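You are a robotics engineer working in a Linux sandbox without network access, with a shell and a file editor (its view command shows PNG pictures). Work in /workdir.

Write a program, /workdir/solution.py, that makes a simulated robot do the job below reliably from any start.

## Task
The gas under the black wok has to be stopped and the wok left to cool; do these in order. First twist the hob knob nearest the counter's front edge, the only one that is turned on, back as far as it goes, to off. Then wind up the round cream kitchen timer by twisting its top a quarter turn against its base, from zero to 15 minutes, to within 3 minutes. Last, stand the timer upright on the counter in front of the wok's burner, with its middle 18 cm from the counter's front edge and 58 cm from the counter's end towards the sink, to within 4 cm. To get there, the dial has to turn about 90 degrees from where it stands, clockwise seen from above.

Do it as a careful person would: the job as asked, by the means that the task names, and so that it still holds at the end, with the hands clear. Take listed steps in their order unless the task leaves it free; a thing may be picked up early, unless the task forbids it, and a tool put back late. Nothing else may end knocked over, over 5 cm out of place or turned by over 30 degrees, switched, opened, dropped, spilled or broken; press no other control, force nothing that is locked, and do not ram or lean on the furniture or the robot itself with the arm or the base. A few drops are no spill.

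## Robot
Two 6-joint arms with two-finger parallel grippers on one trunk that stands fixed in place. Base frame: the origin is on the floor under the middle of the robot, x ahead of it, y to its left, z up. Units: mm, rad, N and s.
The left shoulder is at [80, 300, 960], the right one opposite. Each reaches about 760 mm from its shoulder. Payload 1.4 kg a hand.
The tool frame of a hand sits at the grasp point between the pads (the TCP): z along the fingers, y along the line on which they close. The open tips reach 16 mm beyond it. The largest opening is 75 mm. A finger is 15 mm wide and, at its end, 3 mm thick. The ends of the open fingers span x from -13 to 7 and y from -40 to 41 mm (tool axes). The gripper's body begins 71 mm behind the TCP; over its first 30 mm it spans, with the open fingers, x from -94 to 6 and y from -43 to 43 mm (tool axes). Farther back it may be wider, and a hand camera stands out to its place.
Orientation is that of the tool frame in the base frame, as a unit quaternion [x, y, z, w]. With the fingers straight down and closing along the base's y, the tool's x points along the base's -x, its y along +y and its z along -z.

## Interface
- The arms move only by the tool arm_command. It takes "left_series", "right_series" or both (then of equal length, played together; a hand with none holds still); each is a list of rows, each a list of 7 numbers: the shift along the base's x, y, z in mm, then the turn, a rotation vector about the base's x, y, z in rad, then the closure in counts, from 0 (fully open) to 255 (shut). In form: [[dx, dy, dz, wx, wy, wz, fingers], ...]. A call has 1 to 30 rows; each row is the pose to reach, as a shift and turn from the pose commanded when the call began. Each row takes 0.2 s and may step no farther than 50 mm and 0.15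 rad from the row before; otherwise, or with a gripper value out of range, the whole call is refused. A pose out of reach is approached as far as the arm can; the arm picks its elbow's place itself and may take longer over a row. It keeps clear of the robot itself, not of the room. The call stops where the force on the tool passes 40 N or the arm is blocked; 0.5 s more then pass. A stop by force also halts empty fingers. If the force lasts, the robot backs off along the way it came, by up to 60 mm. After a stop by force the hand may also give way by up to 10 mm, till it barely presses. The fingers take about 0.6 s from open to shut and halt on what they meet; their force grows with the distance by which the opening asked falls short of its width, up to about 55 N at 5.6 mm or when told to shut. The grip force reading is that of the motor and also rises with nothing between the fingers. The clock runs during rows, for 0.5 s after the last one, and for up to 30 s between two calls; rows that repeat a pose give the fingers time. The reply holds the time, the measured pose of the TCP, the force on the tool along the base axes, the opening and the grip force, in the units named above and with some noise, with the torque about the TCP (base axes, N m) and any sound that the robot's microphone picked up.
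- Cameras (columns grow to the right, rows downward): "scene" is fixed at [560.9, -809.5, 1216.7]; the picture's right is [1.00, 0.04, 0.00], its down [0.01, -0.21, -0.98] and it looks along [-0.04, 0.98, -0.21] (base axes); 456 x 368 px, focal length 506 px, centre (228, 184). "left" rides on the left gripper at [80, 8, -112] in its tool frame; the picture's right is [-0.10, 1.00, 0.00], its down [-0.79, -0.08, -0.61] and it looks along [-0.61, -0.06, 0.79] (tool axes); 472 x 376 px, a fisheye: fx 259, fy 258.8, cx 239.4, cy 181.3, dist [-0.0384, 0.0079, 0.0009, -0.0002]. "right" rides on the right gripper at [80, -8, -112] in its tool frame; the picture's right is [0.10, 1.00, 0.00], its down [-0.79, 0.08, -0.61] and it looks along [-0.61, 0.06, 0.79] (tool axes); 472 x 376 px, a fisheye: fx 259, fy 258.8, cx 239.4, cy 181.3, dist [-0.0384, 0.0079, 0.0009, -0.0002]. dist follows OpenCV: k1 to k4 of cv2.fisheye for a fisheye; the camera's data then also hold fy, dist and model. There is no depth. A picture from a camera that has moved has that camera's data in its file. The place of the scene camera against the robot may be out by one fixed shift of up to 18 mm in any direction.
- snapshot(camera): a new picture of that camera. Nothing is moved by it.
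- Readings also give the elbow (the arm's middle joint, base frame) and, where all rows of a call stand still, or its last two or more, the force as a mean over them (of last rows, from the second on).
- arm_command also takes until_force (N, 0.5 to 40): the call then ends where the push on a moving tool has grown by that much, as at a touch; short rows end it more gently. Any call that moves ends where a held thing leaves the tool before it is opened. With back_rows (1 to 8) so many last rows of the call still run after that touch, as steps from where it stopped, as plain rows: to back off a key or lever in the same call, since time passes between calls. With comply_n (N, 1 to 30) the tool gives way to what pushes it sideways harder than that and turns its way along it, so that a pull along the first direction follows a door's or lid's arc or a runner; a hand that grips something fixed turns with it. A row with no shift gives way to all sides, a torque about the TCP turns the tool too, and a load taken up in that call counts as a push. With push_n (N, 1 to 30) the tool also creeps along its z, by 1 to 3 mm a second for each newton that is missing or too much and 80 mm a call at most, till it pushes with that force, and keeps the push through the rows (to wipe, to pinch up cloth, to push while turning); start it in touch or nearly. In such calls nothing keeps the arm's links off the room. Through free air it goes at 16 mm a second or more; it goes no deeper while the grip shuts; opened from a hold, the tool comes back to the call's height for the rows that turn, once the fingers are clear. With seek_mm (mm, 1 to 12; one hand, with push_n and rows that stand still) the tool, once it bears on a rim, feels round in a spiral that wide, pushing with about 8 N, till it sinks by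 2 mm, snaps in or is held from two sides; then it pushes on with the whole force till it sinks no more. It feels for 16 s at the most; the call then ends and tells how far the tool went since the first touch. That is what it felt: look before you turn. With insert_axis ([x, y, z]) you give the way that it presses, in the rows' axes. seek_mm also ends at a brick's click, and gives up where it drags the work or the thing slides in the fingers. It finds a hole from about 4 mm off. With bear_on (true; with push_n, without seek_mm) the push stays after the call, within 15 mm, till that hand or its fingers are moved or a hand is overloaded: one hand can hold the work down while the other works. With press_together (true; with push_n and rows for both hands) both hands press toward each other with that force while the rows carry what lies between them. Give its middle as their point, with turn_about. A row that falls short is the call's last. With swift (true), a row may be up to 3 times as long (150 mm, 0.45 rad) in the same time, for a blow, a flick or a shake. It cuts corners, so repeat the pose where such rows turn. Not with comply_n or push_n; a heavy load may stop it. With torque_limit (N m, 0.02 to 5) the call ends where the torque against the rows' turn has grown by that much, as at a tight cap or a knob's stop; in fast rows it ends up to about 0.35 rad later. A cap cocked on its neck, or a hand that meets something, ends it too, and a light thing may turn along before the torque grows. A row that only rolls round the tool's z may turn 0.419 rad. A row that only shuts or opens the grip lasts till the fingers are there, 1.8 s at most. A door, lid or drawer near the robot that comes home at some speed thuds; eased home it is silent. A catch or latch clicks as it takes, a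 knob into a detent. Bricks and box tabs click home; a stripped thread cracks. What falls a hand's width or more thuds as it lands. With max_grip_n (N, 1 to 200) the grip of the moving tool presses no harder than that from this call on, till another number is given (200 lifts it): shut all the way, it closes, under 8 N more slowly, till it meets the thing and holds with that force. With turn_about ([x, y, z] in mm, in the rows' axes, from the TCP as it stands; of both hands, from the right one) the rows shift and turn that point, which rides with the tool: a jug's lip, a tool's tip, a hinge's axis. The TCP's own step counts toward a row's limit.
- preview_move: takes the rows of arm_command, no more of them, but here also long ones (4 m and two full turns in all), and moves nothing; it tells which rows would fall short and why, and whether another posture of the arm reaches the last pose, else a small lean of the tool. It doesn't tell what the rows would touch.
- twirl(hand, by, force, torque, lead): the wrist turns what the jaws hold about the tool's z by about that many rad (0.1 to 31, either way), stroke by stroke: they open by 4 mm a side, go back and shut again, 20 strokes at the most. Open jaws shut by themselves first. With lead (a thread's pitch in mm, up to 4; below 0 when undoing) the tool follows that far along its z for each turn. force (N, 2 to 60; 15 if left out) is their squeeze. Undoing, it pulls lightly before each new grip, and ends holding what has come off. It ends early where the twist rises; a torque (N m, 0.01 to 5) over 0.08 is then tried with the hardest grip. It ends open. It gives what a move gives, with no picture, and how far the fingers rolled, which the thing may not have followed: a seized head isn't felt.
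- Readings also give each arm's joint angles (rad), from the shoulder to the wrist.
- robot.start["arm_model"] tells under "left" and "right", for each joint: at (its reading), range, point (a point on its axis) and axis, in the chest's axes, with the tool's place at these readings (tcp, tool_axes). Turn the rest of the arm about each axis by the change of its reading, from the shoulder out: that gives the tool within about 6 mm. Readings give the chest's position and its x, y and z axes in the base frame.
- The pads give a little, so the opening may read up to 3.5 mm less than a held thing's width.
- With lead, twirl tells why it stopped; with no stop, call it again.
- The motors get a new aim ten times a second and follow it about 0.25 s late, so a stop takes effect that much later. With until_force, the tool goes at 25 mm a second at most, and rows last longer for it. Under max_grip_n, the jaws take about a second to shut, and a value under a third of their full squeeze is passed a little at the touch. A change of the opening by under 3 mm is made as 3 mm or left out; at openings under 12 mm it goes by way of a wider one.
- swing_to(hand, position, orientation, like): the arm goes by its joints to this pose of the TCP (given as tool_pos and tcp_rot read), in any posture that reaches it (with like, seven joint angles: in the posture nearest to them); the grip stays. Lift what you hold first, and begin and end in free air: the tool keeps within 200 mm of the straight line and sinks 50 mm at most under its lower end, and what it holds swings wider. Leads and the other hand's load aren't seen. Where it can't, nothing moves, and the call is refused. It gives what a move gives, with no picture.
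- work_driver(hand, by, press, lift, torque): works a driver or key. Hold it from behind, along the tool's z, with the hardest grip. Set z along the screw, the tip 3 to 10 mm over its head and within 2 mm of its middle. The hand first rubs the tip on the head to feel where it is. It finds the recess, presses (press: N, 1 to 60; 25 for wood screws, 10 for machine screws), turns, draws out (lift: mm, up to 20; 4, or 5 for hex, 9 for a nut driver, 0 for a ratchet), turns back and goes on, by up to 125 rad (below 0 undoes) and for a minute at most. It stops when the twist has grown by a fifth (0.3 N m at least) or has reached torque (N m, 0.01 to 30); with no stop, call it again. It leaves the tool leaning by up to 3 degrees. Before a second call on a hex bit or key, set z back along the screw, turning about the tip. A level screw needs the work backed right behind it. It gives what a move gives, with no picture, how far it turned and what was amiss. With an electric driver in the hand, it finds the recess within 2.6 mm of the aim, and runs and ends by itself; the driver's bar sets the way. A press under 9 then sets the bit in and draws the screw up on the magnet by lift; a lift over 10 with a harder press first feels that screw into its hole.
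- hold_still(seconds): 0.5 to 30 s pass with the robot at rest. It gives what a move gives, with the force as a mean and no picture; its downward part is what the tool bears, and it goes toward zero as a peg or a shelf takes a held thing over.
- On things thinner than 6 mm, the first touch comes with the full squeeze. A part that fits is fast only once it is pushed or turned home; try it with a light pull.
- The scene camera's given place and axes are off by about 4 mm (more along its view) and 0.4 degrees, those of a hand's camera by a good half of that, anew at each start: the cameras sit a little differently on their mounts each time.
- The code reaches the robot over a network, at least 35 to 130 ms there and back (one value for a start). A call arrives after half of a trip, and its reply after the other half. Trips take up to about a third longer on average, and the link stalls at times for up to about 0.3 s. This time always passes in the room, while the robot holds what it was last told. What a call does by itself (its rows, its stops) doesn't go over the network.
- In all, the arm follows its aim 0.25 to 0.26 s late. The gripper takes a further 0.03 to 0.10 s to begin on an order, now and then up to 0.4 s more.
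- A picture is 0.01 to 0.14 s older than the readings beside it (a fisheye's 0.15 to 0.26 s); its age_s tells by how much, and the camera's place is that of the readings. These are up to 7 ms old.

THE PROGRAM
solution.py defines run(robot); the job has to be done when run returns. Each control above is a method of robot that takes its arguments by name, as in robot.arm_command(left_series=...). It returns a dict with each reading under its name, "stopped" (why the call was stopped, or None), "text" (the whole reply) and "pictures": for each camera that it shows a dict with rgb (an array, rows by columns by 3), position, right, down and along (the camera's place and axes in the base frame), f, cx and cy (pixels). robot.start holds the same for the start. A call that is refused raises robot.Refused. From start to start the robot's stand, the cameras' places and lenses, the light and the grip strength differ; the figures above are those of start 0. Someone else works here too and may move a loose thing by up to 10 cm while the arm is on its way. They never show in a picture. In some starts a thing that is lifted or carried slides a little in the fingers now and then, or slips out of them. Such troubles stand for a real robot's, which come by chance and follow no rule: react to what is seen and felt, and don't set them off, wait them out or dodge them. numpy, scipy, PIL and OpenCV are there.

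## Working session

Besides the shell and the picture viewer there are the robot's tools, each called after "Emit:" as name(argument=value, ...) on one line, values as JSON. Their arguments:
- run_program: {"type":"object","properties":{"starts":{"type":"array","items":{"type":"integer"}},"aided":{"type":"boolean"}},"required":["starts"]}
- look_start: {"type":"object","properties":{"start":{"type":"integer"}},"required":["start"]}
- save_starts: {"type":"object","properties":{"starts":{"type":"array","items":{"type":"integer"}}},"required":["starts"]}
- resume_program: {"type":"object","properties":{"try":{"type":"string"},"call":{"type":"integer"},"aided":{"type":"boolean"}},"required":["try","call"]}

Start 0 reads:
t: 0.0
left_tool_pos: [304.9, 300.7, 885.5]
left_tcp_rot: [-0.001, 1.0, -0.001, -0.002]
left_wrist_force: [1.2, -0.4, 0.5]
left_wrist_torque: [-0.01, -0.01, 0.01]
left_grip_width: 75.1
left_grasp_force: 0.1
left_joint angles: [-0.005, 0.138, 0.0, 2.063, 0.944, 1.569, -0.003]
left_elbow: [115.9, 299.8, 1221.0]
right_tool_pos: [306.4, -301.4, 884.6]
right_tcp_rot: [0.001, 1.0, 0.001, 0.002]
right_wrist_force: [-0.1, -0.6, -0.7]
right_wrist_torque: [-0.04, -0.03, 0.01]
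right_grip_width: 75.1
right_grasp_force: 0.1
right_joint angles: [-0.005, 0.138, 0.0, 2.065, 0.935, 1.569, -0.003]
right_elbow: [115.9, -300.1, 1220.9]
chest position: [-0.1, -0.0, 960.0]
chest axes: [[1.0, 0.0, 0.0], [0.0, 1.0, 0.0], [0.0, 0.0, 1.0]]
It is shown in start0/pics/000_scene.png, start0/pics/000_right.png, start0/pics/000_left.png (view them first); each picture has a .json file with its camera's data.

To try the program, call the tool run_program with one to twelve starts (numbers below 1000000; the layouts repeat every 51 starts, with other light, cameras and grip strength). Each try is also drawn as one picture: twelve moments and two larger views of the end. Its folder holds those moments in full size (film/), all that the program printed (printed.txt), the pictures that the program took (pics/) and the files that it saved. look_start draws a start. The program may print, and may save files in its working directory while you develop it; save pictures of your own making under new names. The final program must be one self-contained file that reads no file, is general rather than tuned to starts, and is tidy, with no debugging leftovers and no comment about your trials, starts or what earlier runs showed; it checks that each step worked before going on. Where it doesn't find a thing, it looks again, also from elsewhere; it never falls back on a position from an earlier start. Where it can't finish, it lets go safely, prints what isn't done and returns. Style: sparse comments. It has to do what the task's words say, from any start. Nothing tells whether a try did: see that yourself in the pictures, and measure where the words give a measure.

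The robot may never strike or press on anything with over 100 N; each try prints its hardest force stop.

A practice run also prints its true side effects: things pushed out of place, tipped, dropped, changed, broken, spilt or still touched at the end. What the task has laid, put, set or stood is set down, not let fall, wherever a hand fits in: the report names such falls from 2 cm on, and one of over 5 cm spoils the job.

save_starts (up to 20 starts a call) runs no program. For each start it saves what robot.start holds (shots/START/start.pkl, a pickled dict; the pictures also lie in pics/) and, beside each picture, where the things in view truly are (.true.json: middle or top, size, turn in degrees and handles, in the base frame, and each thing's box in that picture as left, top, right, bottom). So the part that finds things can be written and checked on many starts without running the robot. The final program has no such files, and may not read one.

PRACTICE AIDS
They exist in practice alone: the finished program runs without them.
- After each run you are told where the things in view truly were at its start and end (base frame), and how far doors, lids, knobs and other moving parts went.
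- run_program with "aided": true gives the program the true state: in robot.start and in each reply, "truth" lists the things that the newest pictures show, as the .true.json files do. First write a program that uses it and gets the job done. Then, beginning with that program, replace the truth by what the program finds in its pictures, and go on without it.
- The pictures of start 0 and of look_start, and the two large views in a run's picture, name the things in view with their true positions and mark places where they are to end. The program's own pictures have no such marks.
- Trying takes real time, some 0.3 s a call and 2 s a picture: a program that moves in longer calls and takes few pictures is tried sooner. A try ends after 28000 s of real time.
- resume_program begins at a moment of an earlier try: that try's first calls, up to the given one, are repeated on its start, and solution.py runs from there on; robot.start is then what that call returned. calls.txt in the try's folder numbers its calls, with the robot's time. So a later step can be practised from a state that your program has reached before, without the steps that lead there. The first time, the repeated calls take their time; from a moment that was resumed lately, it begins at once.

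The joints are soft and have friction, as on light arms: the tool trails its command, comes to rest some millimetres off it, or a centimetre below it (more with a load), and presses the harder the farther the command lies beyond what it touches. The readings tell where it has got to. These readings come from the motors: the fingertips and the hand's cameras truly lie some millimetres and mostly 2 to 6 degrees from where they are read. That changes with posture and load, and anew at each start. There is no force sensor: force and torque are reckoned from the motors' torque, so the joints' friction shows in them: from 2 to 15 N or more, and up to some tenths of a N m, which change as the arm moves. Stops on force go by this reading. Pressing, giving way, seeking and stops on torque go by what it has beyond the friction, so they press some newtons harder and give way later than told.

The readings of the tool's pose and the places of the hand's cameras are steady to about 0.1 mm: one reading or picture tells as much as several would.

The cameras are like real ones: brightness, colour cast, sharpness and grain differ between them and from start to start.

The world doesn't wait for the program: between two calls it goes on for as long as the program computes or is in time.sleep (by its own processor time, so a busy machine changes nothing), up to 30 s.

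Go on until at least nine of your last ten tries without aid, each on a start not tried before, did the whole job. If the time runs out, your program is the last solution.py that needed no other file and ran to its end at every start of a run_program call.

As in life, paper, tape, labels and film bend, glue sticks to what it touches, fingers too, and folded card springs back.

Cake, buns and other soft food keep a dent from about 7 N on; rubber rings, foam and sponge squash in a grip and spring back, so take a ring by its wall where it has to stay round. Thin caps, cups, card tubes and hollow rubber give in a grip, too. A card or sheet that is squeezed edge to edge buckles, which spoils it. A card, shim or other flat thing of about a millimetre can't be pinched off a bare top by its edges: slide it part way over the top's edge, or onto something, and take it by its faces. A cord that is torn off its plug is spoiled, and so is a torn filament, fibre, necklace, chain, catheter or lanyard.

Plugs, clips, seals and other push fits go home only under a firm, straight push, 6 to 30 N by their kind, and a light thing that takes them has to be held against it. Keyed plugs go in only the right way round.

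```bash
cd /workdir; ls -laR . | head -50; cat start0/pics/*.json; nproc; free -g; python3 -c "import cv2, scipy, numpy, sys; print(cv2.__version__, scipy.__version__, numpy.__version__, sys.version)"
```

```text
.:
total 16
drwxr-xr-x  4 agent agent 4096 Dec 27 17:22 .
drwxr-xr-x 22 root  root  4096 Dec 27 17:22 ..
drwxr-xr-x  2 agent agent 4096 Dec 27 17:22 pics
drwxr-xr-x  3 agent agent 4096 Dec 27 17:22 start0

./pics:
total 8
drwxr-xr-x 2 agent agent 4096 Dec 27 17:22 .
drwxr-xr-x 4 agent agent 4096 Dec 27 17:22 ..

./start0:
total 12
drwxr-xr-x 3 agent agent 4096 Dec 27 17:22 .
drwxr-xr-x 4 agent agent 4096 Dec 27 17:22 ..
drwxr-xr-x 2 agent agent 4096 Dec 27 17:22 pics

./start0/pics:
total 692
drwxr-xr-x 2 agent agent   4096 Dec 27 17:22 .
drwxr-xr-x 3 agent agent   4096 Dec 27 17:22 ..
-rw-r--r-- 1 agent agent    274 Jan  1  1970 000_left.json
-rw-r--r-- 1 agent agent 221852 Jan  1  1970 000_left.png
-rw-r--r-- 1 agent agent    273 Jan  1  1970 000_right.json
-rw-r--r-- 1 agent agent 216341 Jan  1  1970 000_right.png
-rw-r--r-- 1 agent agent    194 Jan  1  1970 000_scene.json
-rw-r--r-- 1 agent agent 244144 Jan  1  1970 000_scene.png
{"position": [225.8, 308.4, 998.3], "right": [0.0949, 0.9955, -0.0032], "down": [0.7885, -0.0732, 0.6107], "along": [0.6077, -0.0604, -0.7919], "f": 259.0, "cx": 239.4, "cy": 181.3, "fy": 258.8, "dist": [-0.0384, 0.0079, 0.0009, -0.0002], "model": "fisheye", "age_s": 0.188}{"position": [225.8, -308.9, 996.4], "right": [-0.0962, 0.9953, 0.0014], "down": [0.7843, 0.0749, 0.6158], "along": [0.6129, 0.0604, -0.7878], "f": 259.0, "cx": 239.4, "cy": 181.3, "fy": 258.8, "dist": [-0.0384, 0.0079, 0.0009, -0.0002], "model": "fisheye", "age_s": 0.237}{"position": [560.9, -809.5, 1216.7], "right": [0.999, 0.0443, 0.0], "down": [0.0094, -0.2128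, -0.977], "along": [-0.0432, 0.9761, -0.2131], "f": 505.5, "cx": 228.0, "cy": 184.0, "age_s": 0.109}2
               total        used        free      shared  buff/cache   available
Mem:               3           0           3           0           0           3
Swap:              0           0           0
4.12.0 1.16.1 2.3.5 3.13.15 (main, Aug  5 2026, 12:25:43) [GCC 15.3.0]
```

View /workdir/start0/pics/000_scene.png

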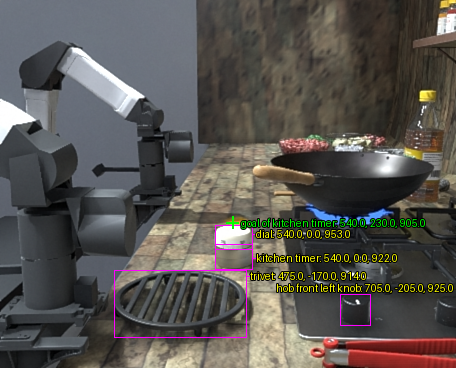

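View /workdir/start0/pics/000_right.png

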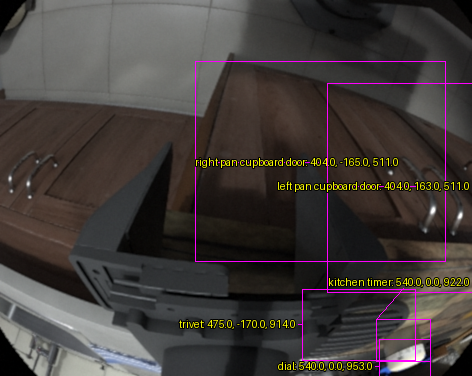

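View /workdir/start0/pics/000_left.png

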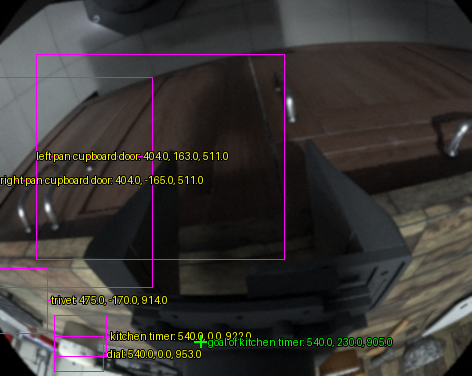

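Emit:
save_starts(starts=[0,1,2,3,4,5,6,7,8,9,10,11,12,13,14,15,16,17,18,19])

```text
shots/0: start.pkl, pics/000_scene.true.json, pics/000_right.true.json, pics/000_left.true.json
shots/1: start.pkl, pics/000_scene.true.json, pics/000_right.true.json, pics/000_left.true.json
shots/2: start.pkl, pics/000_scene.true.json, pics/000_right.true.json, pics/000_left.true.json
shots/3: start.pkl, pics/000_scene.true.json, pics/000_right.true.json, pics/000_left.true.json
shots/4: start.pkl, pics/000_scene.true.json, pics/000_right.true.json, pics/000_left.true.json
shots/5: start.pkl, pics/000_scene.true.json, pics/000_right.true.json, pics/000_left.true.json
shots/6: start.pkl, pics/000_scene.true.json, pics/000_right.true.json, pics/000_left.true.json
shots/7: start.pkl, pics/000_scene.true.json, pics/000_right.true.json, pics/000_left.true.json
shots/8: start.pkl, pics/000_scene.true.json, pics/000_right.true.json, pics/000_left.true.json
shots/9: start.pkl, pics/000_scene.true.json, pics/000_right.true.json, pics/000_left.true.json
shots/10: start.pkl, pics/000_scene.true.json, pics/000_right.true.json, pics/000_left.true.json
shots/11: start.pkl, pics/000_scene.true.json, pics/000_right.true.json, pics/000_left.true.json
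shots/12: start.pkl, pics/000_scene.true.json, pics/000_right.true.json, pics/000_left.true.json
shots/13: start.pkl, pics/000_scene.true.json, pics/000_right.true.json, pics/000_left.true.json
shots/14: start.pkl, pics/000_scene.true.json, pics/000_right.true.json, pics/000_left.true.json
shots/15: start.pkl, pics/000_scene.true.json, pics/000_right.true.json, pics/000_left.true.json
shots/16: start.pkl, pics/000_scene.true.json, pics/000_right.true.json, pics/000_left.true.json
shots/17: start.pkl, pics/000_scene.true.json, pics/000_right.true.json, pics/000_left.true.json
shots/18: start.pkl, pics/000_scene.true.json, pics/000_right.true.json, pics/000_left.true.json
shots/19: start.pkl, pics/000_scene.true.json, pics/000_right.true.json, pics/000_left.true.json
```

Emit:
look_start(start=1)

```text
t: 0.0
left_tool_pos: [306.7, 300.2, 1032.9]
left_tcp_rot: [0.004, 1.0, 0.003, 0.003]
left_wrist_force: [0.0, 0.0, -0.1]
left_wrist_torque: [0.0, 0.02, 0.01]
left_grip_width: 75.1
left_grasp_force: 0.0
left_joint angles: [0.003, 0.086, 0.0, 1.525, 1.527, 1.578, -0.005]
left_elbow: [102.0, 299.9, 1223.0]
right_tool_pos: [241.4, -466.3, 1034.9]
right_tcp_rot: [0.001, 1.0, -0.012, 0.01]
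right_wrist_force: [0.6, 0.7, 0.0]
right_wrist_torque: [-0.05, -0.04, 0.01]
right_grip_width: 75.1
right_grasp_force: 0.2
right_joint angles: [-0.632, 0.021, 0.0, 1.583, 1.506, 1.578, -0.63]
right_elbow: [81.1, -315.0, 1223.9]
chest position: [-0.0, 0.0, 960.1]
chest axes: [[1.0, 0.0, 0.0], [0.0, 1.0, 0.0], [0.0, 0.0, 1.0]]
pictures: runs/002_start1/pics/000_scene.png, runs/002_start1/pics/000_right.png, runs/002_start1/pics/000_left.png
```

Emit:
save_starts(starts=[20,21,22,23,24,25,26,27,28,29,30,31,32,33,34,35,36,37,38,39])

```text
shots/20: start.pkl, pics/000_scene.true.json, pics/000_right.true.json, pics/000_left.true.json
shots/21: start.pkl, pics/000_scene.true.json, pics/000_right.true.json, pics/000_left.true.json
shots/22: start.pkl, pics/000_scene.true.json, pics/000_right.true.json, pics/000_left.true.json
shots/23: start.pkl, pics/000_scene.true.json, pics/000_right.true.json, pics/000_left.true.json
shots/24: start.pkl, pics/000_scene.true.json, pics/000_right.true.json, pics/000_left.true.json
shots/25: start.pkl, pics/000_scene.true.json, pics/000_right.true.json, pics/000_left.true.json
shots/26: start.pkl, pics/000_scene.true.json, pics/000_right.true.json, pics/000_left.true.json
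shots/27: start.pkl, pics/000_scene.true.json, pics/000_right.true.json, pics/000_left.true.json
shots/28: start.pkl, pics/000_scene.true.json, pics/000_right.true.json, pics/000_left.true.json
shots/29: start.pkl, pics/000_scene.true.json, pics/000_right.true.json, pics/000_left.true.json
shots/30: start.pkl, pics/000_scene.true.json, pics/000_right.true.json, pics/000_left.true.json
shots/31: start.pkl, pics/000_scene.true.json, pics/000_right.true.json, pics/000_left.true.json
shots/32: start.pkl, pics/000_scene.true.json, pics/000_right.true.json, pics/000_left.true.json
shots/33: start.pkl, pics/000_scene.true.json, pics/000_right.true.json, pics/000_left.true.json
shots/34: start.pkl, pics/000_scene.true.json, pics/000_right.true.json, pics/000_left.true.json
shots/35: start.pkl, pics/000_scene.true.json, pics/000_right.true.json, pics/000_left.true.json
shots/36: start.pkl, pics/000_scene.true.json, pics/000_right.true.json, pics/000_left.true.json
shots/37: start.pkl, pics/000_scene.true.json, pics/000_right.true.json, pics/000_left.true.json
shots/38: start.pkl, pics/000_scene.true.json, pics/000_right.true.json, pics/000_left.true.json
shots/39: start.pkl, pics/000_scene.true.json, pics/000_right.true.json, pics/000_left.true.json
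```

```bash
cd /workdir; ls shots/0 shots/0/pics; cat shots/0/pics/000_scene.true.json; echo; cat shots/1/pics/000_scene.true.json; echo; python3 -c "
import pickle
d=pickle.load(open('shots/0/start.pkl','rb'))
for k,v in d.items():
    if k=='pictures':
        for c,p in v.items(): print(c,{a:(b if a!='rgb' else b.shape) for a,b in p.items()})
    else: print(k,repr(v))
"
```

```text
shots/0:
pics
start.pkl

shots/0/pics:
000_left.json
000_left.png
000_left.true.json
000_right.json
000_right.png
000_right.true.json
000_scene.json
000_scene.png
000_scene.true.json
{"time_s": 0.0, "things": [{"name": "hob front left knob", "centre": [705.0, -205.0, 925.0], "handles": [[705.0, -205.0, 928.0]], "moves": "turns", "axis": [0.0, 0.0, -1.0], "pivot": [705.0, -205.0, 911.0], "now": 90.0, "shut_open": [0.0, 160.0], "box": [340, 294, 370, 325]}, {"name": "dial", "centre": [540.0, 0.0, 953.0], "moves": "turns", "axis": [0.0, 0.0, -1.0], "pivot": [540.0, 0.0, 944.0], "now": 0.0, "shut_open": [0.0, 355.0], "box": [215, 225, 252, 249]}, {"name": "kitchen timer", "centre": [540.0, 0.0, 922.0], "size": [62.0, 62.0, 34.0], "yaw": -90.0, "tilt": 0, "foot_top_z": [905.0, 939.0], "box": [215, 244, 252, 269]}, {"name": "counter before the hob", "top": [480.0, 130.0, 905.0], "size": [400.0, 220.0], "yaw": -90.0}, {"name": "trivet", "centre": [475.0, -170.0, 914.0], "size": [180.0, 180.0, 18.0], "yaw": -90.0, "tilt": 0, "foot_top_z": [905.0, 923.0], "box": [114, 270, 246, 337]}, {"name": "right pan cupboard door", "centre": [404.0, -165.0, 511.0], "handles": [[355.0, -38.0, 747.0]], "moves": "turns", "axis": [0.0, 0.0, 1.0], "pivot": [395.0, -328.0, 509.0], "now": 0.0, "shut_open": [0.0, 108.0]}, {"name": "left pan cupboard door", "centre": [404.0, 163.0, 511.0], "handles": [[355.0, 36.0, 747.0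]], "moves": "turns", "axis": [0.0, 0.0, -1.0], "pivot": [395.0, 327.0, 509.0], "now": 0.0, "shut_open": [0.0, 108.0]}]}
{"time_s": 0.0, "things": [{"name": "hob front left knob", "centre": [655.0, -255.0, 925.0], "handles": [[655.0, -255.0, 928.0]], "moves": "turns", "axis": [0.0, 0.0, -1.0], "pivot": [655.0, -255.0, 911.0], "now": 90.0, "shut_open": [0.0, 160.0], "box": [343, 291, 371, 320]}, {"name": "dial", "centre": [490.0, -50.0, 953.0], "moves": "turns", "axis": [0.0, 0.0, -1.0], "pivot": [490.0, -50.0, 944.0], "now": 0.0, "shut_open": [0.0, 355.0], "box": [226, 226, 261, 249]}, {"name": "kitchen timer", "centre": [490.0, -50.0, 922.0], "size": [62.0, 62.0, 34.0], "yaw": -90.0, "tilt": 0, "foot_top_z": [905.0, 939.0], "box": [226, 244, 261, 268]}, {"name": "counter before the hob", "top": [430.0, 80.0, 905.0], "size": [400.0, 220.0], "yaw": -90.0}, {"name": "trivet", "centre": [425.0, -220.0, 914.0], "size": [180.0, 180.0, 18.0], "yaw": -90.0, "tilt": 0, "foot_top_z": [905.0, 923.0], "box": [131, 269, 255, 330]}, {"name": "wok", "centre": [675.0, 95.0, 1020.0], "size": [545.0, 320.0, 134.0], "yaw": -122.0, "tilt": 0, "foot_top_z": [953.0, 1087.0], "handles": [[569.0, -74.0, 1063.0], [817.0, 323.0, 1042.0]], "box": [262, 155, 438, 217]}, {"name": "store cupboard drawer", "centre": [552.0, 578.0, 779.0], "handles": [[305.0, 578.0, 797.0]], "moves": "slides", "axis": [-1.0, 0.0, 0.0], "now": -0.0, "shut_open": [0.0, 475.0]}]}
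stopped None
text 't: 0.0\nleft_tool_pos: [304.9, 300.7, 885.5]\nleft_tcp_rot: [-0.001, 1.0, -0.001, -0.002]\nleft_wrist_force: [1.2, -0.4, 0.5]\nleft_wrist_torque: [-0.01, -0.01, 0.01]\nleft_grip_width: 75.1\nleft_grasp_force: 0.1\nleft_joint angles: [-0.005, 0.138, 0.0, 2.063, 0.944, 1.569, -0.003]\nleft_elbow: [115.9, 299.8, 1221.0]\nright_tool_pos: [306.4, -301.4, 884.6]\nright_tcp_rot: [0.001, 1.0, 0.001, 0.002]\nright_wrist_force: [-0.1, -0.6, -0.7]\nright_wrist_torque: [-0.04, -0.03, 0.01]\nright_grip_width: 75.1\nright_grasp_force: 0.1\nright_joint angles: [-0.005, 0.138, 0.0, 2.065, 0.935, 1.569, -0.003]\nright_elbow: [115.9, -300.1, 1220.9]\nchest position: [-0.1, -0.0, 960.0]\nchest axes: [[1.0, 0.0, 0.0], [0.0, 1.0, 0.0], [0.0, 0.0, 1.0]]'
t 0.0
left_tool_pos [304.9, 300.7, 885.5]
left_tcp_rot [-0.001, 1.0, -0.001, -0.002]
left_wrist_force [1.2, -0.4, 0.5]
left_wrist_torque [-0.01, -0.01, 0.01]
left_grip_width 75.1
left_grasp_force 0.1
left_joint angles [-0.005, 0.138, 0.0, 2.063, 0.944, 1.569, -0.003]
left_elbow [115.9, 299.8, 1221.0]
right_tool_pos [306.4, -301.4, 884.6]
right_tcp_rot [0.001, 1.0, 0.001, 0.002]
right_wrist_force [-0.1, -0.6, -0.7]
right_wrist_torque [-0.04, -0.03, 0.01]
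right_grip_width 75.1
right_grasp_force 0.1
right_joint angles [-0.005, 0.138, 0.0, 2.065, 0.935, 1.569, -0.003]
right_elbow [115.9, -300.1, 1220.9]
chest position [-0.1, -0.0, 960.0]
chest axes [[1.0, 0.0, 0.0], [0.0, 1.0, 0.0], [0.0, 0.0, 1.0]]
scene {'position': array([ 560.9, -809.5, 1216.7]), 'right': array([0.999 , 0.0443, 0.    ]), 'down': array([ 0.0094, -0.2128, -0.977 ]), 'along': array([-0.0432,  0.9761, -0.2131]), 'f': 505.5, 'cx': 228.0, 'cy': 184.0, 'age_s': 0.109, 'rgb': (368, 456, 3)}
right {'position': array([ 225.8, -308.9,  996.4]), 'right': array([-0.0962,  0.9953,  0.0014]), 'down': array([0.7843, 0.0749, 0.6158]), 'along': array([ 0.6129,  0.0604, -0.7878]), 'f': 259.0, 'cx': 239.4, 'cy': 181.3, 'fy': 258.8, 'dist': array([-0.0384,  0.0079,  0.0009, -0.0002]), 'model': 'fisheye', 'age_s': 0.237, 'rgb': (376, 472, 3)}
left {'position': array([225.8, 308.4, 998.3]), 'right': array([ 0.0949,  0.9955, -0.0032]), 'down': array([ 0.7885, -0.0732,  0.6107]), 'along': array([ 0.6077, -0.0604, -0.7919]), 'f': 259.0, 'cx': 239.4, 'cy': 181.3, 'fy': 258.8, 'dist': array([-0.0384,  0.0079,  0.0009, -0.0002]), 'model': 'fisheye', 'age_s': 0.188, 'rgb': (376, 472, 3)}
arm_model {'left': {'at': [-0.00471, 0.13788, 0.0, 2.06263, 0.9444, 1.56818, -0.00314], 'range': [[-2.58309, 3.01942], [-1.53589, 2.05949], [0.0, 0.0], [0.03491, 3.05433], [-1.53589, 1.53589], [0.03491, 3.10669], [-2.05949, 2.05949]], 'point': [[60.0, 300.0, -40.9], [80.0, 300.1, 0.0], [80.0, 300.1, 0.0], [116.3, 300.2, 261.5], [349.6, 301.3, 165.7], [388.9, 301.5, 91.6], [349.3, 301.3, 56.4]], 'axis': [[0.0, 0.0, -1.0], [-0.0046, 1.0, 0.0], [0.0, 0.0, 0.0], [-0.0046, 1.0, 0.0], [-0.0046, 1.0, 0.0], [1.0, 0.0046, -0.0032], [0.0032, 0.0026, 1.0]], 'slides': [False, False, False, False, False, False,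 False], 'tcp': [304.9, 300.8, -74.4], 'tool_axes': [[-1.0, -0.0015, 0.0032], [-0.0015, 1.0, -0.0026], [-0.0032, -0.0026, -1.0]]}, 'right': {'at': [-0.00576, 0.13858, 0.0, 2.06455, 0.9348, 1.5687, -0.00367], 'range': [[-2.58309, 3.01942], [-1.53589, 2.05949], [0.0, 0.0], [0.03491, 3.05433], [-1.53589, 1.53589], [0.03491, 3.10669], [-2.05949, 2.05949]], 'point': [[60.0, -300.0, -40.9], [80.0, -300.1, 0.0], [80.0, -300.1, 0.0], [116.5, -300.3, 261.5], [349.6, -301.6, 165.0], [389.3, -301.9, 91.2], [349.9, -301.6, 55.7]], 'axis': [[0.0, 0.0, 1.0], [0.0057, 1.0, 0.0], [0.0, 0.0, 0.0], [0.0057, 1.0, 0.0], [0.0057, 1.0, 0.0], [-1.0, 0.0057, -0.0036], [0.0036, 0.002, -1.0]], 'slides': [False, False, False, False, False, False, False], 'tcp': [306.4, -301.2, -75.4], 'tool_axes': [[-1.0, 0.0021, -0.0036], [0.0021, 1.0, 0.002], [0.0036, 0.002, -1.0]]}}
```

View /workdir/runs/002_start1/pics/000_scene.png

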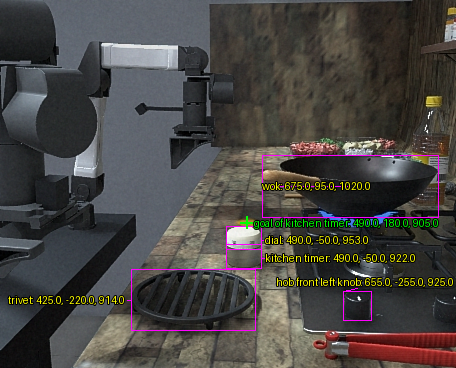

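Emit:
save_starts(starts=[40,41,42,43,44,45,46,47,48,49,50])

```text
shots/40: start.pkl, pics/000_scene.true.json, pics/000_right.true.json, pics/000_left.true.json
shots/41: start.pkl, pics/000_scene.true.json, pics/000_right.true.json, pics/000_left.true.json
shots/42: start.pkl, pics/000_scene.true.json, pics/000_right.true.json, pics/000_left.true.json
shots/43: start.pkl, pics/000_scene.true.json, pics/000_right.true.json, pics/000_left.true.json
shots/44: start.pkl, pics/000_scene.true.json, pics/000_right.true.json, pics/000_left.true.json
shots/45: start.pkl, pics/000_scene.true.json, pics/000_right.true.json, pics/000_left.true.json
shots/46: start.pkl, pics/000_scene.true.json, pics/000_right.true.json, pics/000_left.true.json
shots/47: start.pkl, pics/000_scene.true.json, pics/000_right.true.json, pics/000_left.true.json
shots/48: start.pkl, pics/000_scene.true.json, pics/000_right.true.json, pics/000_left.true.json
shots/49: start.pkl, pics/000_scene.true.json, pics/000_right.true.json, pics/000_left.true.json
shots/50: start.pkl, pics/000_scene.true.json, pics/000_right.true.json, pics/000_left.true.json
```

```bash
cd /workdir; cat > tab.py <<'E'
import pickle, json, numpy as np, glob
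for s in range(51):
    try: d=pickle.load(open(f'shots/{s}/start.pkl','rb'))
    except Exception as e: continue
    T={}
    for c in ['scene','left','right']:
        for t in json.load(open(f'shots/{s}/pics/000_{c}.true.json'))['things']: T[t['name']]=t
    g=lambda n,k='centre': T[n].get(k) if n in T else None
    print(s,'knob',g('hob front left knob'),g('hob front left knob','now'),'tim',g('kitchen timer'),g('kitchen timer','yaw'),'ctr',g('counter before the hob','top'),g('counter before the hob','yaw'),'triv',g('trivet'),'wok',g('wok'),g('wok','yaw'))
    print('     L',d['left_tool_pos'],'R',d['right_tool_pos'],'cam',d['pictures']['scene']['position'],d['pictures']['scene']['along'],d['pictures']['scene']['f'], d['chest position'])
E
python3 tab.py
```

```text
0 knob [705.0, -205.0, 925.0] 90.0 tim [540.0, 0.0, 922.0] -90.0 ctr [480.0, 130.0, 905.0] -90.0 triv [475.0, -170.0, 914.0] wok None None
     L [304.9, 300.7, 885.5] R [306.4, -301.4, 884.6] cam [ 560.9 -809.5 1216.7] [-0.0432  0.9761 -0.2131] 505.5 [-0.1, -0.0, 960.0]
1 knob [655.0, -255.0, 925.0] 90.0 tim [490.0, -50.0, 922.0] -90.0 ctr [430.0, 80.0, 905.0] -90.0 triv [425.0, -220.0, 914.0] wok [675.0, 95.0, 1020.0] -122.0
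     L [306.7, 300.2, 1032.9] R [241.4, -466.3, 1034.9] cam [ 544.7 -919.3 1227.2] [-0.0795  0.9745 -0.2097] 505.5 [-0.0, 0.0, 960.1]
2 knob [655.0, -205.0, 925.0] 90.0 tim [490.0, 0.0, 922.0] -90.0 ctr [430.0, 130.0, 905.0] -90.0 triv [425.0, -170.0, 914.0] wok None None
     L [238.1, 461.6, 1034.3] R [376.1, -407.8, 885.1] cam [ 821.3 -795.9 1207.8] [-0.5061  0.8278 -0.242 ] 505.5 [-0.0, 0.1, 960.0]
3 knob [705.0, -205.0, 925.0] 90.0 tim [540.0, 0.0, 922.0] -90.0 ctr [480.0, 130.0, 905.0] -90.0 triv [475.0, -170.0, 914.0] wok None None
     L [306.4, 300.0, 884.6] R [305.8, -300.2, 884.2] cam [ 441.  -779.6 1324.8] [ 0.1115  0.9328 -0.3426] 505.5 [-0.2, 0.0, 959.9]
4 knob [655.0, -255.0, 925.0] 90.0 tim [490.0, -50.0, 922.0] -90.0 ctr [430.0, 80.0, 905.0] -90.0 triv [425.0, -220.0, 914.0] wok [675.0, 95.0, 1020.0] -122.0
     L [305.0, 300.2, 1032.6] R [237.0, -462.9, 1034.9] cam [ 795.7 -852.9 1247.9] [-0.5318  0.8065 -0.2583] 504.7 [0.0, 0.2, 960.1]
5 knob [655.0, -205.0, 925.0] 90.0 tim [490.0, 0.0, 922.0] -90.0 ctr [430.0, 130.0, 905.0] -90.0 triv [425.0, -170.0, 914.0] wok None None
     L [237.8, 461.2, 1033.9] R [377.9, -408.6, 885.6] cam [ 726.8 -832.1 1200. ] [-0.3102  0.9321 -0.1871] 505.5 [-0.1, -0.1, 960.0]
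6 knob [705.0, -205.0, 925.0] 90.0 tim [540.0, 0.0, 922.0] -90.0 ctr [480.0, 130.0, 905.0] -90.0 triv [475.0, -170.0, 914.0] wok None None
     L [307.5, 300.2, 884.8] R [306.2, -300.5, 884.2] cam [ 744.7 -758.8 1269. ] [-0.2881  0.9096 -0.2995] 505.5 [-0.0, 0.0, 959.9]
7 knob [655.0, -255.0, 925.0] 90.0 tim [490.0, -50.0, 922.0] -90.0 ctr [430.0, 80.0, 905.0] -90.0 triv [425.0, -220.0, 914.0] wok [675.0, 95.0, 1020.0] -122.0
     L [303.1, 300.4, 1032.9] R [236.9, -462.6, 1034.6] cam [ 566.7  723.5 1372.4] [-0.1961 -0.871  -0.4504] 492.4 [-0.1, -0.0, 959.9]
8 knob [655.0, -205.0, 925.0] 90.0 tim [490.0, 0.0, 922.0] -90.0 ctr [430.0, 130.0, 905.0] -90.0 triv [425.0, -170.0, 914.0] wok None None
     L [237.4, 463.6, 1034.6] R [375.9, -409.0, 885.7] cam [  908.3 -1099.3  1413.9] [-0.3801  0.8704 -0.313 ] 505.5 [-0.1, 0.1, 960.1]
9 knob [705.0, -205.0, 925.0] 90.0 tim [540.0, 0.0, 922.0] -90.0 ctr [480.0, 130.0, 905.0] -90.0 triv [475.0, -170.0, 914.0] wok None None
     L [304.4, 300.5, 885.3] R [305.6, -299.8, 884.2] cam [ 480.8 -754.5 1392.5] [ 0.0605  0.9029 -0.4255] 505.5 [-0.1, -0.1, 960.1]
10 knob [655.0, -255.0, 925.0] 90.0 tim [490.0, -50.0, 922.0] -90.0 ctr [430.0, 80.0, 905.0] -90.0 triv [425.0, -220.0, 914.0] wok [675.0, 95.0, 1020.0] -122.0
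     L [306.7, 300.2, 1032.9] R [236.7, -462.4, 1033.8] cam [  916.9 -1184.2  1290.9] [-0.4792  0.8529 -0.2071] 505.5 [0.1, -0.1, 960.1]
11 knob [655.0, -205.0, 925.0] 90.0 tim [490.0, 0.0, 922.0] -90.0 ctr [430.0, 130.0, 905.0] -90.0 triv [425.0, -170.0, 914.0] wok None None
     L [237.5, 460.9, 1033.7] R [377.5, -407.9, 886.3] cam [-200.9 -582.7 1287.4] [ 0.676   0.653  -0.3415] 435.5 [0.1, -0.1, 960.0]
12 knob [705.0, -205.0, 925.0] 90.0 tim [540.0, 0.0, 922.0] -90.0 ctr [480.0, 130.0, 905.0] -90.0 triv [475.0, -170.0, 914.0] wok None None
     L [306.4, 300.6, 885.2] R [308.1, -300.5, 884.8] cam [ 570.3 -802.6 1233.8] [-0.0555  0.9698 -0.2375] 505.5 [-0.1, 0.1, 960.2]
13 knob [655.0, -255.0, 925.0] 90.0 tim [490.0, -50.0, 922.0] -90.0 ctr [430.0, 80.0, 905.0] -90.0 triv [425.0, -220.0, 914.0] wok [675.0, 95.0, 1020.0] -122.0
     L [306.3, 298.1, 1032.9] R [237.1, -463.2, 1034.6] cam [ 419.7 -931.5 1222.7] [ 0.1098  0.9751 -0.1925] 505.5 [-0.1, -0.1, 959.9]
14 knob [655.0, -205.0, 925.0] 90.0 tim [490.0, 0.0, 922.0] -90.0 ctr [430.0, 130.0, 905.0] -90.0 triv [425.0, -170.0, 914.0] wok None None
     L [238.0, 461.5, 1034.4] R [378.2, -408.6, 886.0] cam [ 743.1 -815.3 1251.3] [-0.3302  0.9092 -0.2534] 505.5 [-0.0, -0.1, 960.0]
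15 knob [705.0, -205.0, 925.0] 90.0 tim [540.0, 0.0, 922.0] -90.0 ctr [480.0, 130.0, 905.0] -90.0 triv [475.0, -170.0, 914.0] wok None None
     L [304.7, 301.0, 884.2] R [304.9, -300.0, 884.3] cam [ 606.5 -804.9 1205.6] [-0.1033  0.9738 -0.2025] 505.5 [-0.1, -0.1, 960.0]
16 knob [655.0, -255.0, 925.0] 90.0 tim [490.0, -50.0, 922.0] -90.0 ctr [430.0, 80.0, 905.0] -90.0 triv [425.0, -220.0, 914.0] wok [675.0, 95.0, 1020.0] -122.0
     L [306.0, 297.8, 1033.4] R [241.0, -466.2, 1034.9] cam [ 797.8 -828.2 1306.7] [-0.5297  0.7784 -0.3369] 505.5 [-0.2, -0.0, 960.1]
17 knob [655.0, -205.0, 925.0] 90.0 tim [490.0, 0.0, 922.0] -90.0 ctr [430.0, 130.0, 905.0] -90.0 triv [425.0, -170.0, 914.0] wok None None
     L [238.1, 461.1, 1034.4] R [376.6, -409.2, 885.7] cam [  639.  -1167.8  1441.1] [-0.1479  0.9337 -0.3259] 505.5 [-0.0, 0.0, 960.0]
18 knob [655.0, -255.0, 925.0] 90.0 tim [490.0, -50.0, 922.0] -90.0 ctr [430.0, 80.0, 905.0] -90.0 triv [425.0, -220.0, 914.0] wok [675.0, 95.0, 1020.0] -122.0
     L [305.2, 302.1, 1033.2] R [236.7, -462.8, 1034.5] cam [ 426.6 -931.9 1250.6] [ 0.102   0.9691 -0.2247] 505.5 [0.0, 0.1, 959.8]
19 knob [655.0, -205.0, 925.0] 90.0 tim [490.0, 0.0, 922.0] -90.0 ctr [430.0, 130.0, 905.0] -90.0 triv [425.0, -170.0, 914.0] wok None None
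     L [237.9, 461.1, 1034.1] R [378.6, -408.4, 886.2] cam [  810.1 -1128.   1420.2] [-0.2965  0.9011 -0.3165] 505.5 [0.0, -0.2, 960.0]
20 knob [655.0, -255.0, 925.0] 90.0 tim [490.0, -50.0, 922.0] -90.0 ctr [430.0, 80.0, 905.0] -90.0 triv [425.0, -220.0, 914.0] wok [675.0, 95.0, 1020.0] -122.0
     L [306.1, 302.8, 1033.8] R [236.6, -462.8, 1034.7] cam [  690.9 -1228.8  1407.4] [-0.1877  0.9359 -0.2981] 505.5 [0.0, 0.1, 960.1]
21 knob [655.0, -205.0, 925.0] 90.0 tim [490.0, 0.0, 922.0] -90.0 ctr [430.0, 130.0, 905.0] -90.0 triv [425.0, -170.0, 914.0] wok None None
     L [237.7, 461.1, 1034.7] R [374.0, -410.9, 884.8] cam [ 433.  -842.1 1367.8] [ 0.0498  0.9295 -0.3655] 505.5 [-0.0, -0.1, 960.0]
22 knob [655.0, -255.0, 925.0] 90.0 tim [490.0, -50.0, 922.0] -90.0 ctr [430.0, 80.0, 905.0] -90.0 triv [425.0, -220.0, 914.0] wok [675.0, 95.0, 1020.0] -122.0
     L [305.7, 299.8, 1032.9] R [236.8, -463.4, 1034.4] cam [ 930.7 -713.1 1405.6] [-0.6449  0.6096 -0.4609] 495.2 [0.1, 0.1, 960.0]
23 knob [655.0, -205.0, 925.0] 90.0 tim [490.0, 0.0, 922.0] -90.0 ctr [430.0, 130.0, 905.0] -90.0 triv [425.0, -170.0, 914.0] wok None None
     L [248.6, 468.9, 1029.6] R [378.0, -408.2, 886.1] cam [ 482.2 -831.1 1353.7] [-0.0082  0.9325 -0.3612] 505.5 [-0.0, -0.1, 960.0]
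24 knob [655.0, -255.0, 925.0] 90.0 tim [490.0, -50.0, 922.0] -90.0 ctr [430.0, 80.0, 905.0] -90.0 triv [425.0, -220.0, 914.0] wok [675.0, 95.0, 1020.0] -122.0
     L [305.9, 301.0, 1032.3] R [237.1, -462.3, 1034.1] cam [  814.4 -1214.   1340.5] [-0.3822  0.8902 -0.2481] 505.5 [0.0, -0.0, 960.1]
25 knob [655.0, -205.0, 925.0] 90.0 tim [490.0, 0.0, 922.0] -90.0 ctr [430.0, 130.0, 905.0] -90.0 triv [425.0, -170.0, 914.0] wok None None
     L [244.5, 466.0, 1031.8] R [381.0, -409.0, 885.7] cam [ 742.2 -807.3 1261.4] [-0.3308  0.9048 -0.2683] 505.5 [-0.3, -0.1, 960.0]
26 knob [655.0, -205.0, 925.0] 90.0 tim [490.0, 0.0, 922.0] -90.0 ctr [430.0, 130.0, 905.0] -90.0 triv [425.0, -170.0, 914.0] wok None None
     L [237.2, 462.9, 1034.3] R [379.1, -410.5, 885.7] cam [ 542.8 -832.  1357.1] [-0.0818  0.9264 -0.3676] 505.5 [-0.0, -0.0, 960.0]
27 knob [655.0, -205.0, 925.0] 90.0 tim [490.0, 0.0, 922.0] -90.0 ctr [430.0, 130.0, 905.0] -90.0 triv [425.0, -170.0, 914.0] wok None None
     L [236.4, 462.0, 1034.3] R [376.2, -407.9, 886.1] cam [ 849.4 -711.6 1421.7] [-0.4513  0.7634 -0.4621] 505.5 [0.0, 0.1, 960.0]
28 knob [655.0, -205.0, 925.0] 90.0 tim [490.0, 0.0, 922.0] -90.0 ctr [430.0, 130.0, 905.0] -90.0 triv [425.0, -170.0, 914.0] wok None None
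     L [237.2, 461.9, 1034.4] R [375.4, -408.4, 885.7] cam [ 227.3  904.7 1194.4] [ 0.1868 -0.9574 -0.2204] 505.5 [-0.1, 0.1, 960.0]
29 knob [655.0, -205.0, 925.0] 90.0 tim [490.0, 0.0, 922.0] -90.0 ctr [430.0, 130.0, 905.0] -90.0 triv [425.0, -170.0, 914.0] wok None None
     L [238.3, 461.5, 1034.6] R [375.7, -408.5, 886.0] cam [ 975.3 -704.8 1210.4] [-0.6855  0.6939 -0.2204] 505.5 [-0.0, -0.1, 960.0]
30 knob [655.0, -205.0, 925.0] 90.0 tim [490.0, 0.0, 922.0] -90.0 ctr [430.0, 130.0, 905.0] -90.0 triv [425.0, -170.0, 914.0] wok None None
     L [235.9, 459.4, 1034.3] R [380.4, -409.0, 885.8] cam [ 963.3 -629.7 1423.8] [-0.5697  0.6729 -0.4718] 505.5 [0.0, -0.0, 960.0]
31 knob [655.0, -205.0, 925.0] 90.0 tim [490.0, 0.0, 922.0] -90.0 ctr [430.0, 130.0, 905.0] -90.0 triv [425.0, -170.0, 914.0] wok None None
     L [238.3, 461.6, 1034.3] R [375.5, -408.0, 886.0] cam [ 742.6 -823.  1228.8] [-0.3291  0.9173 -0.224 ] 505.5 [0.0, 0.1, 960.1]
32 knob [655.0, -205.0, 925.0] 90.0 tim [490.0, 0.0, 922.0] -90.0 ctr [430.0, 130.0, 905.0] -90.0 triv [425.0, -170.0, 914.0] wok None None
     L [236.9, 462.8, 1034.5] R [381.0, -409.2, 885.8] cam [ 559.8 -811.5 1401.6] [-0.103   0.9026 -0.418 ] 505.5 [0.2, -0.1, 960.0]
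33 knob [655.0, -205.0, 925.0] 90.0 tim [490.0, 0.0, 922.0] -90.0 ctr [430.0, 130.0, 905.0] -90.0 triv [425.0, -170.0, 914.0] wok None None
     L [238.5, 460.8, 1034.0] R [376.4, -407.6, 886.3] cam [ 747.5 -811.9 1273.4] [-0.3341  0.8999 -0.2803] 505.5 [-0.3, 0.1, 960.1]
34 knob [655.0, -205.0, 925.0] 90.0 tim [490.0, 0.0, 922.0] -90.0 ctr [430.0, 130.0, 905.0] -90.0 triv [425.0, -170.0, 914.0] wok None None
     L [236.6, 462.4, 1034.4] R [377.7, -408.3, 886.1] cam [ 508.6 -831.3 1368.7] [-0.0404  0.9254 -0.3769] 505.5 [-0.1, 0.2, 959.9]
35 knob [655.0, -205.0, 925.0] 90.0 tim [490.0, 0.0, 922.0] -90.0 ctr [430.0, 130.0, 905.0] -90.0 triv [425.0, -170.0, 914.0] wok None None
     L [237.1, 462.8, 1034.6] R [379.3, -411.8, 885.4] cam [ 855.3 -759.7 1289.9] [-0.4683  0.8286 -0.3067] 505.5 [-0.0, 0.0, 960.1]
36 knob [655.0, -205.0, 925.0] 90.0 tim [490.0, 0.0, 922.0] -90.0 ctr [430.0, 130.0, 905.0] -90.0 triv [425.0, -170.0, 914.0] wok None None
     L [238.1, 461.6, 1035.0] R [377.6, -411.0, 885.6] cam [ 681.7 -779.1 1427.6] [-0.252   0.8539 -0.4554] 505.5 [0.0, 0.2, 960.1]
37 knob [655.0, -205.0, 925.0] 90.0 tim [490.0, 0.0, 922.0] -90.0 ctr [430.0, 130.0, 905.0] -90.0 triv [425.0, -170.0, 914.0] wok None None
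     L [238.4, 461.2, 1034.3] R [379.8, -409.1, 885.9] cam [ 584.6 -822.1 1358.2] [-0.1332  0.9177 -0.3742] 505.5 [-0.0, 0.1, 960.3]
38 knob [655.0, -205.0, 925.0] 90.0 tim [490.0, 0.0, 922.0] -90.0 ctr [430.0, 130.0, 905.0] -90.0 triv [425.0, -170.0, 914.0] wok None None
     L [236.0, 459.2, 1033.4] R [375.8, -407.5, 886.1] cam [-206.1  658.  1218.6] [ 0.7135 -0.6632 -0.2263] 505.5 [0.1, 0.1, 960.1]
39 knob [655.0, -205.0, 925.0] 90.0 tim [490.0, 0.0, 922.0] -90.0 ctr [430.0, 130.0, 905.0] -90.0 triv [425.0, -170.0, 914.0] wok None None
     L [236.5, 463.1, 1034.6] R [377.4, -408.8, 885.3] cam [ 734.4 -825.4 1246.3] [-0.3174  0.9162 -0.2446] 505.5 [-0.1, -0.0, 959.9]
40 knob [655.0, -205.0, 925.0] 90.0 tim [490.0, 0.0, 922.0] -90.0 ctr [430.0, 130.0, 905.0] -90.0 triv [425.0, -170.0, 914.0] wok None None
     L [236.6, 463.3, 1034.5] R [378.9, -410.3, 885.7] cam [ 676.4 -846.2 1199.1] [-0.2474  0.9514 -0.1835] 505.5 [0.1, 0.0, 960.1]
41 knob [655.0, -205.0, 925.0] 90.0 tim [490.0, 0.0, 922.0] -90.0 ctr [430.0, 130.0, 905.0] -90.0 triv [425.0, -170.0, 914.0] wok None None
     L [236.8, 462.7, 1034.4] R [379.6, -410.7, 885.7] cam [  764.2 -1166.3  1335. ] [-0.2569  0.9358 -0.2413] 505.5 [0.0, 0.0, 960.1]
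42 knob [655.0, -205.0, 925.0] 90.0 tim [490.0, 0.0, 922.0] -90.0 ctr [430.0, 130.0, 905.0] -90.0 triv [425.0, -170.0, 914.0] wok None None
     L [236.9, 462.1, 1034.1] R [379.3, -408.4, 885.7] cam [ 605.1 -852.9 1245. ] [-0.1584  0.9585 -0.2371] 505.5 [0.0, 0.0, 959.9]
43 knob [655.0, -205.0, 925.0] 90.0 tim [490.0, 0.0, 922.0] -90.0 ctr [430.0, 130.0, 905.0] -90.0 triv [425.0, -170.0, 914.0] wok None None
     L [236.7, 463.0, 1034.6] R [379.4, -410.9, 885.8] cam [  808.5 -1134.2  1400.3] [-0.2953  0.907  -0.3003] 505.5 [-0.1, -0.0, 960.0]
44 knob [655.0, -205.0, 925.0] 90.0 tim [490.0, 0.0, 922.0] -90.0 ctr [430.0, 130.0, 905.0] -90.0 triv [425.0, -170.0, 914.0] wok None None
     L [236.9, 463.1, 1034.5] R [379.7, -410.7, 886.0] cam [ 919.9 -719.7 1288.4] [-0.5377  0.7849 -0.3078] 505.5 [-0.0, 0.1, 960.2]
45 knob [655.0, -205.0, 925.0] 90.0 tim [490.0, 0.0, 922.0] -90.0 ctr [430.0, 130.0, 905.0] -90.0 triv [425.0, -170.0, 914.0] wok None None
     L [237.6, 460.9, 1033.6] R [379.3, -408.4, 885.9] cam [ 866.6 -707.4 1404. ] [-0.5377  0.7024 -0.4663] 505.5 [-0.1, 0.2, 959.8]
46 knob [655.0, -205.0, 925.0] 90.0 tim [490.0, 0.0, 922.0] -90.0 ctr [430.0, 130.0, 905.0] -90.0 triv [425.0, -170.0, 914.0] wok None None
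     L [236.9, 463.9, 1034.8] R [380.7, -408.7, 885.8] cam [  784.7 -1161.3  1312.3] [-0.2757  0.9351 -0.2226] 505.5 [-0.1, -0.0, 960.1]
47 knob [655.0, -205.0, 925.0] 90.0 tim [490.0, 0.0, 922.0] -90.0 ctr [430.0, 130.0, 905.0] -90.0 triv [425.0, -170.0, 914.0] wok None None
     L [236.7, 462.7, 1034.7] R [378.9, -411.9, 885.7] cam [ 689.1 -822.1 1301.5] [-0.2614  0.9134 -0.3122] 505.5 [0.1, -0.0, 960.0]
48 knob [655.0, -205.0, 925.0] 90.0 tim [490.0, 0.0, 922.0] -90.0 ctr [430.0, 130.0, 905.0] -90.0 triv [425.0, -170.0, 914.0] wok None None
     L [238.0, 461.4, 1034.3] R [376.6, -407.7, 886.1] cam [ 770.6 -819.4 1191.3] [-0.3649  0.914  -0.1774] 505.5 [-0.1, 0.1, 960.0]
49 knob [655.0, -205.0, 925.0] 90.0 tim [490.0, 0.0, 922.0] -90.0 ctr [430.0, 130.0, 905.0] -90.0 triv [425.0, -170.0, 914.0] wok None None
     L [237.0, 463.2, 1034.3] R [379.5, -408.9, 885.6] cam [ 657.5 -838.9 1261.6] [-0.2231  0.9392 -0.2611] 505.5 [-0.1, 0.1, 960.0]
50 knob [655.0, -205.0, 925.0] 90.0 tim [490.0, 0.0, 922.0] -90.0 ctr [430.0, 130.0, 905.0] -90.0 triv [425.0, -170.0, 914.0] wok None None
     L [235.5, 461.2, 1033.8] R [379.1, -411.9, 885.8] cam [ 591.6 -844.7 1305.4] [-0.141   0.9405 -0.3092] 505.5 [0.0, 0.0, 959.9]
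```

```bash
cd /workdir; cat > mont.py <<'E'
import pickle, numpy as np, cv2, sys
def mont(ims,n):
    h=max(i.shape[0] for i in ims); w=max(i.shape[1] for i in ims)
    ims=[cv2.copyMakeBorder(i,0,h-i.shape[0],0,w-i.shape[1],0) for i in ims]
    while len(ims)%n: ims.append(np.zeros_like(ims[0]))
    return np.vstack([np.hstack(ims[i:i+n]) for i in range(0,len(ims),n)])
if __name__=='__main__':
  for name,ss in [('a',[2,3,4,6,7,8,9,10,11,22,28,29]),('b',[30,38,27,45,36,17,16,20,21,44,40,48])]:
    ims=[]
    for s in ss:
        d=pickle.load(open(f'shots/{s}/start.pkl','rb'))
        im=d['pictures']['scene']['rgb'][:,:,::-1].copy()
        cv2.putText(im,str(s),(5,20),0,0.7,(0,255,255),2); ims.append(im)
    cv2.imwrite(f'pics/m{name}.png',mont(ims,4))
E
python3 mont.py
```

```text
(no output)
```

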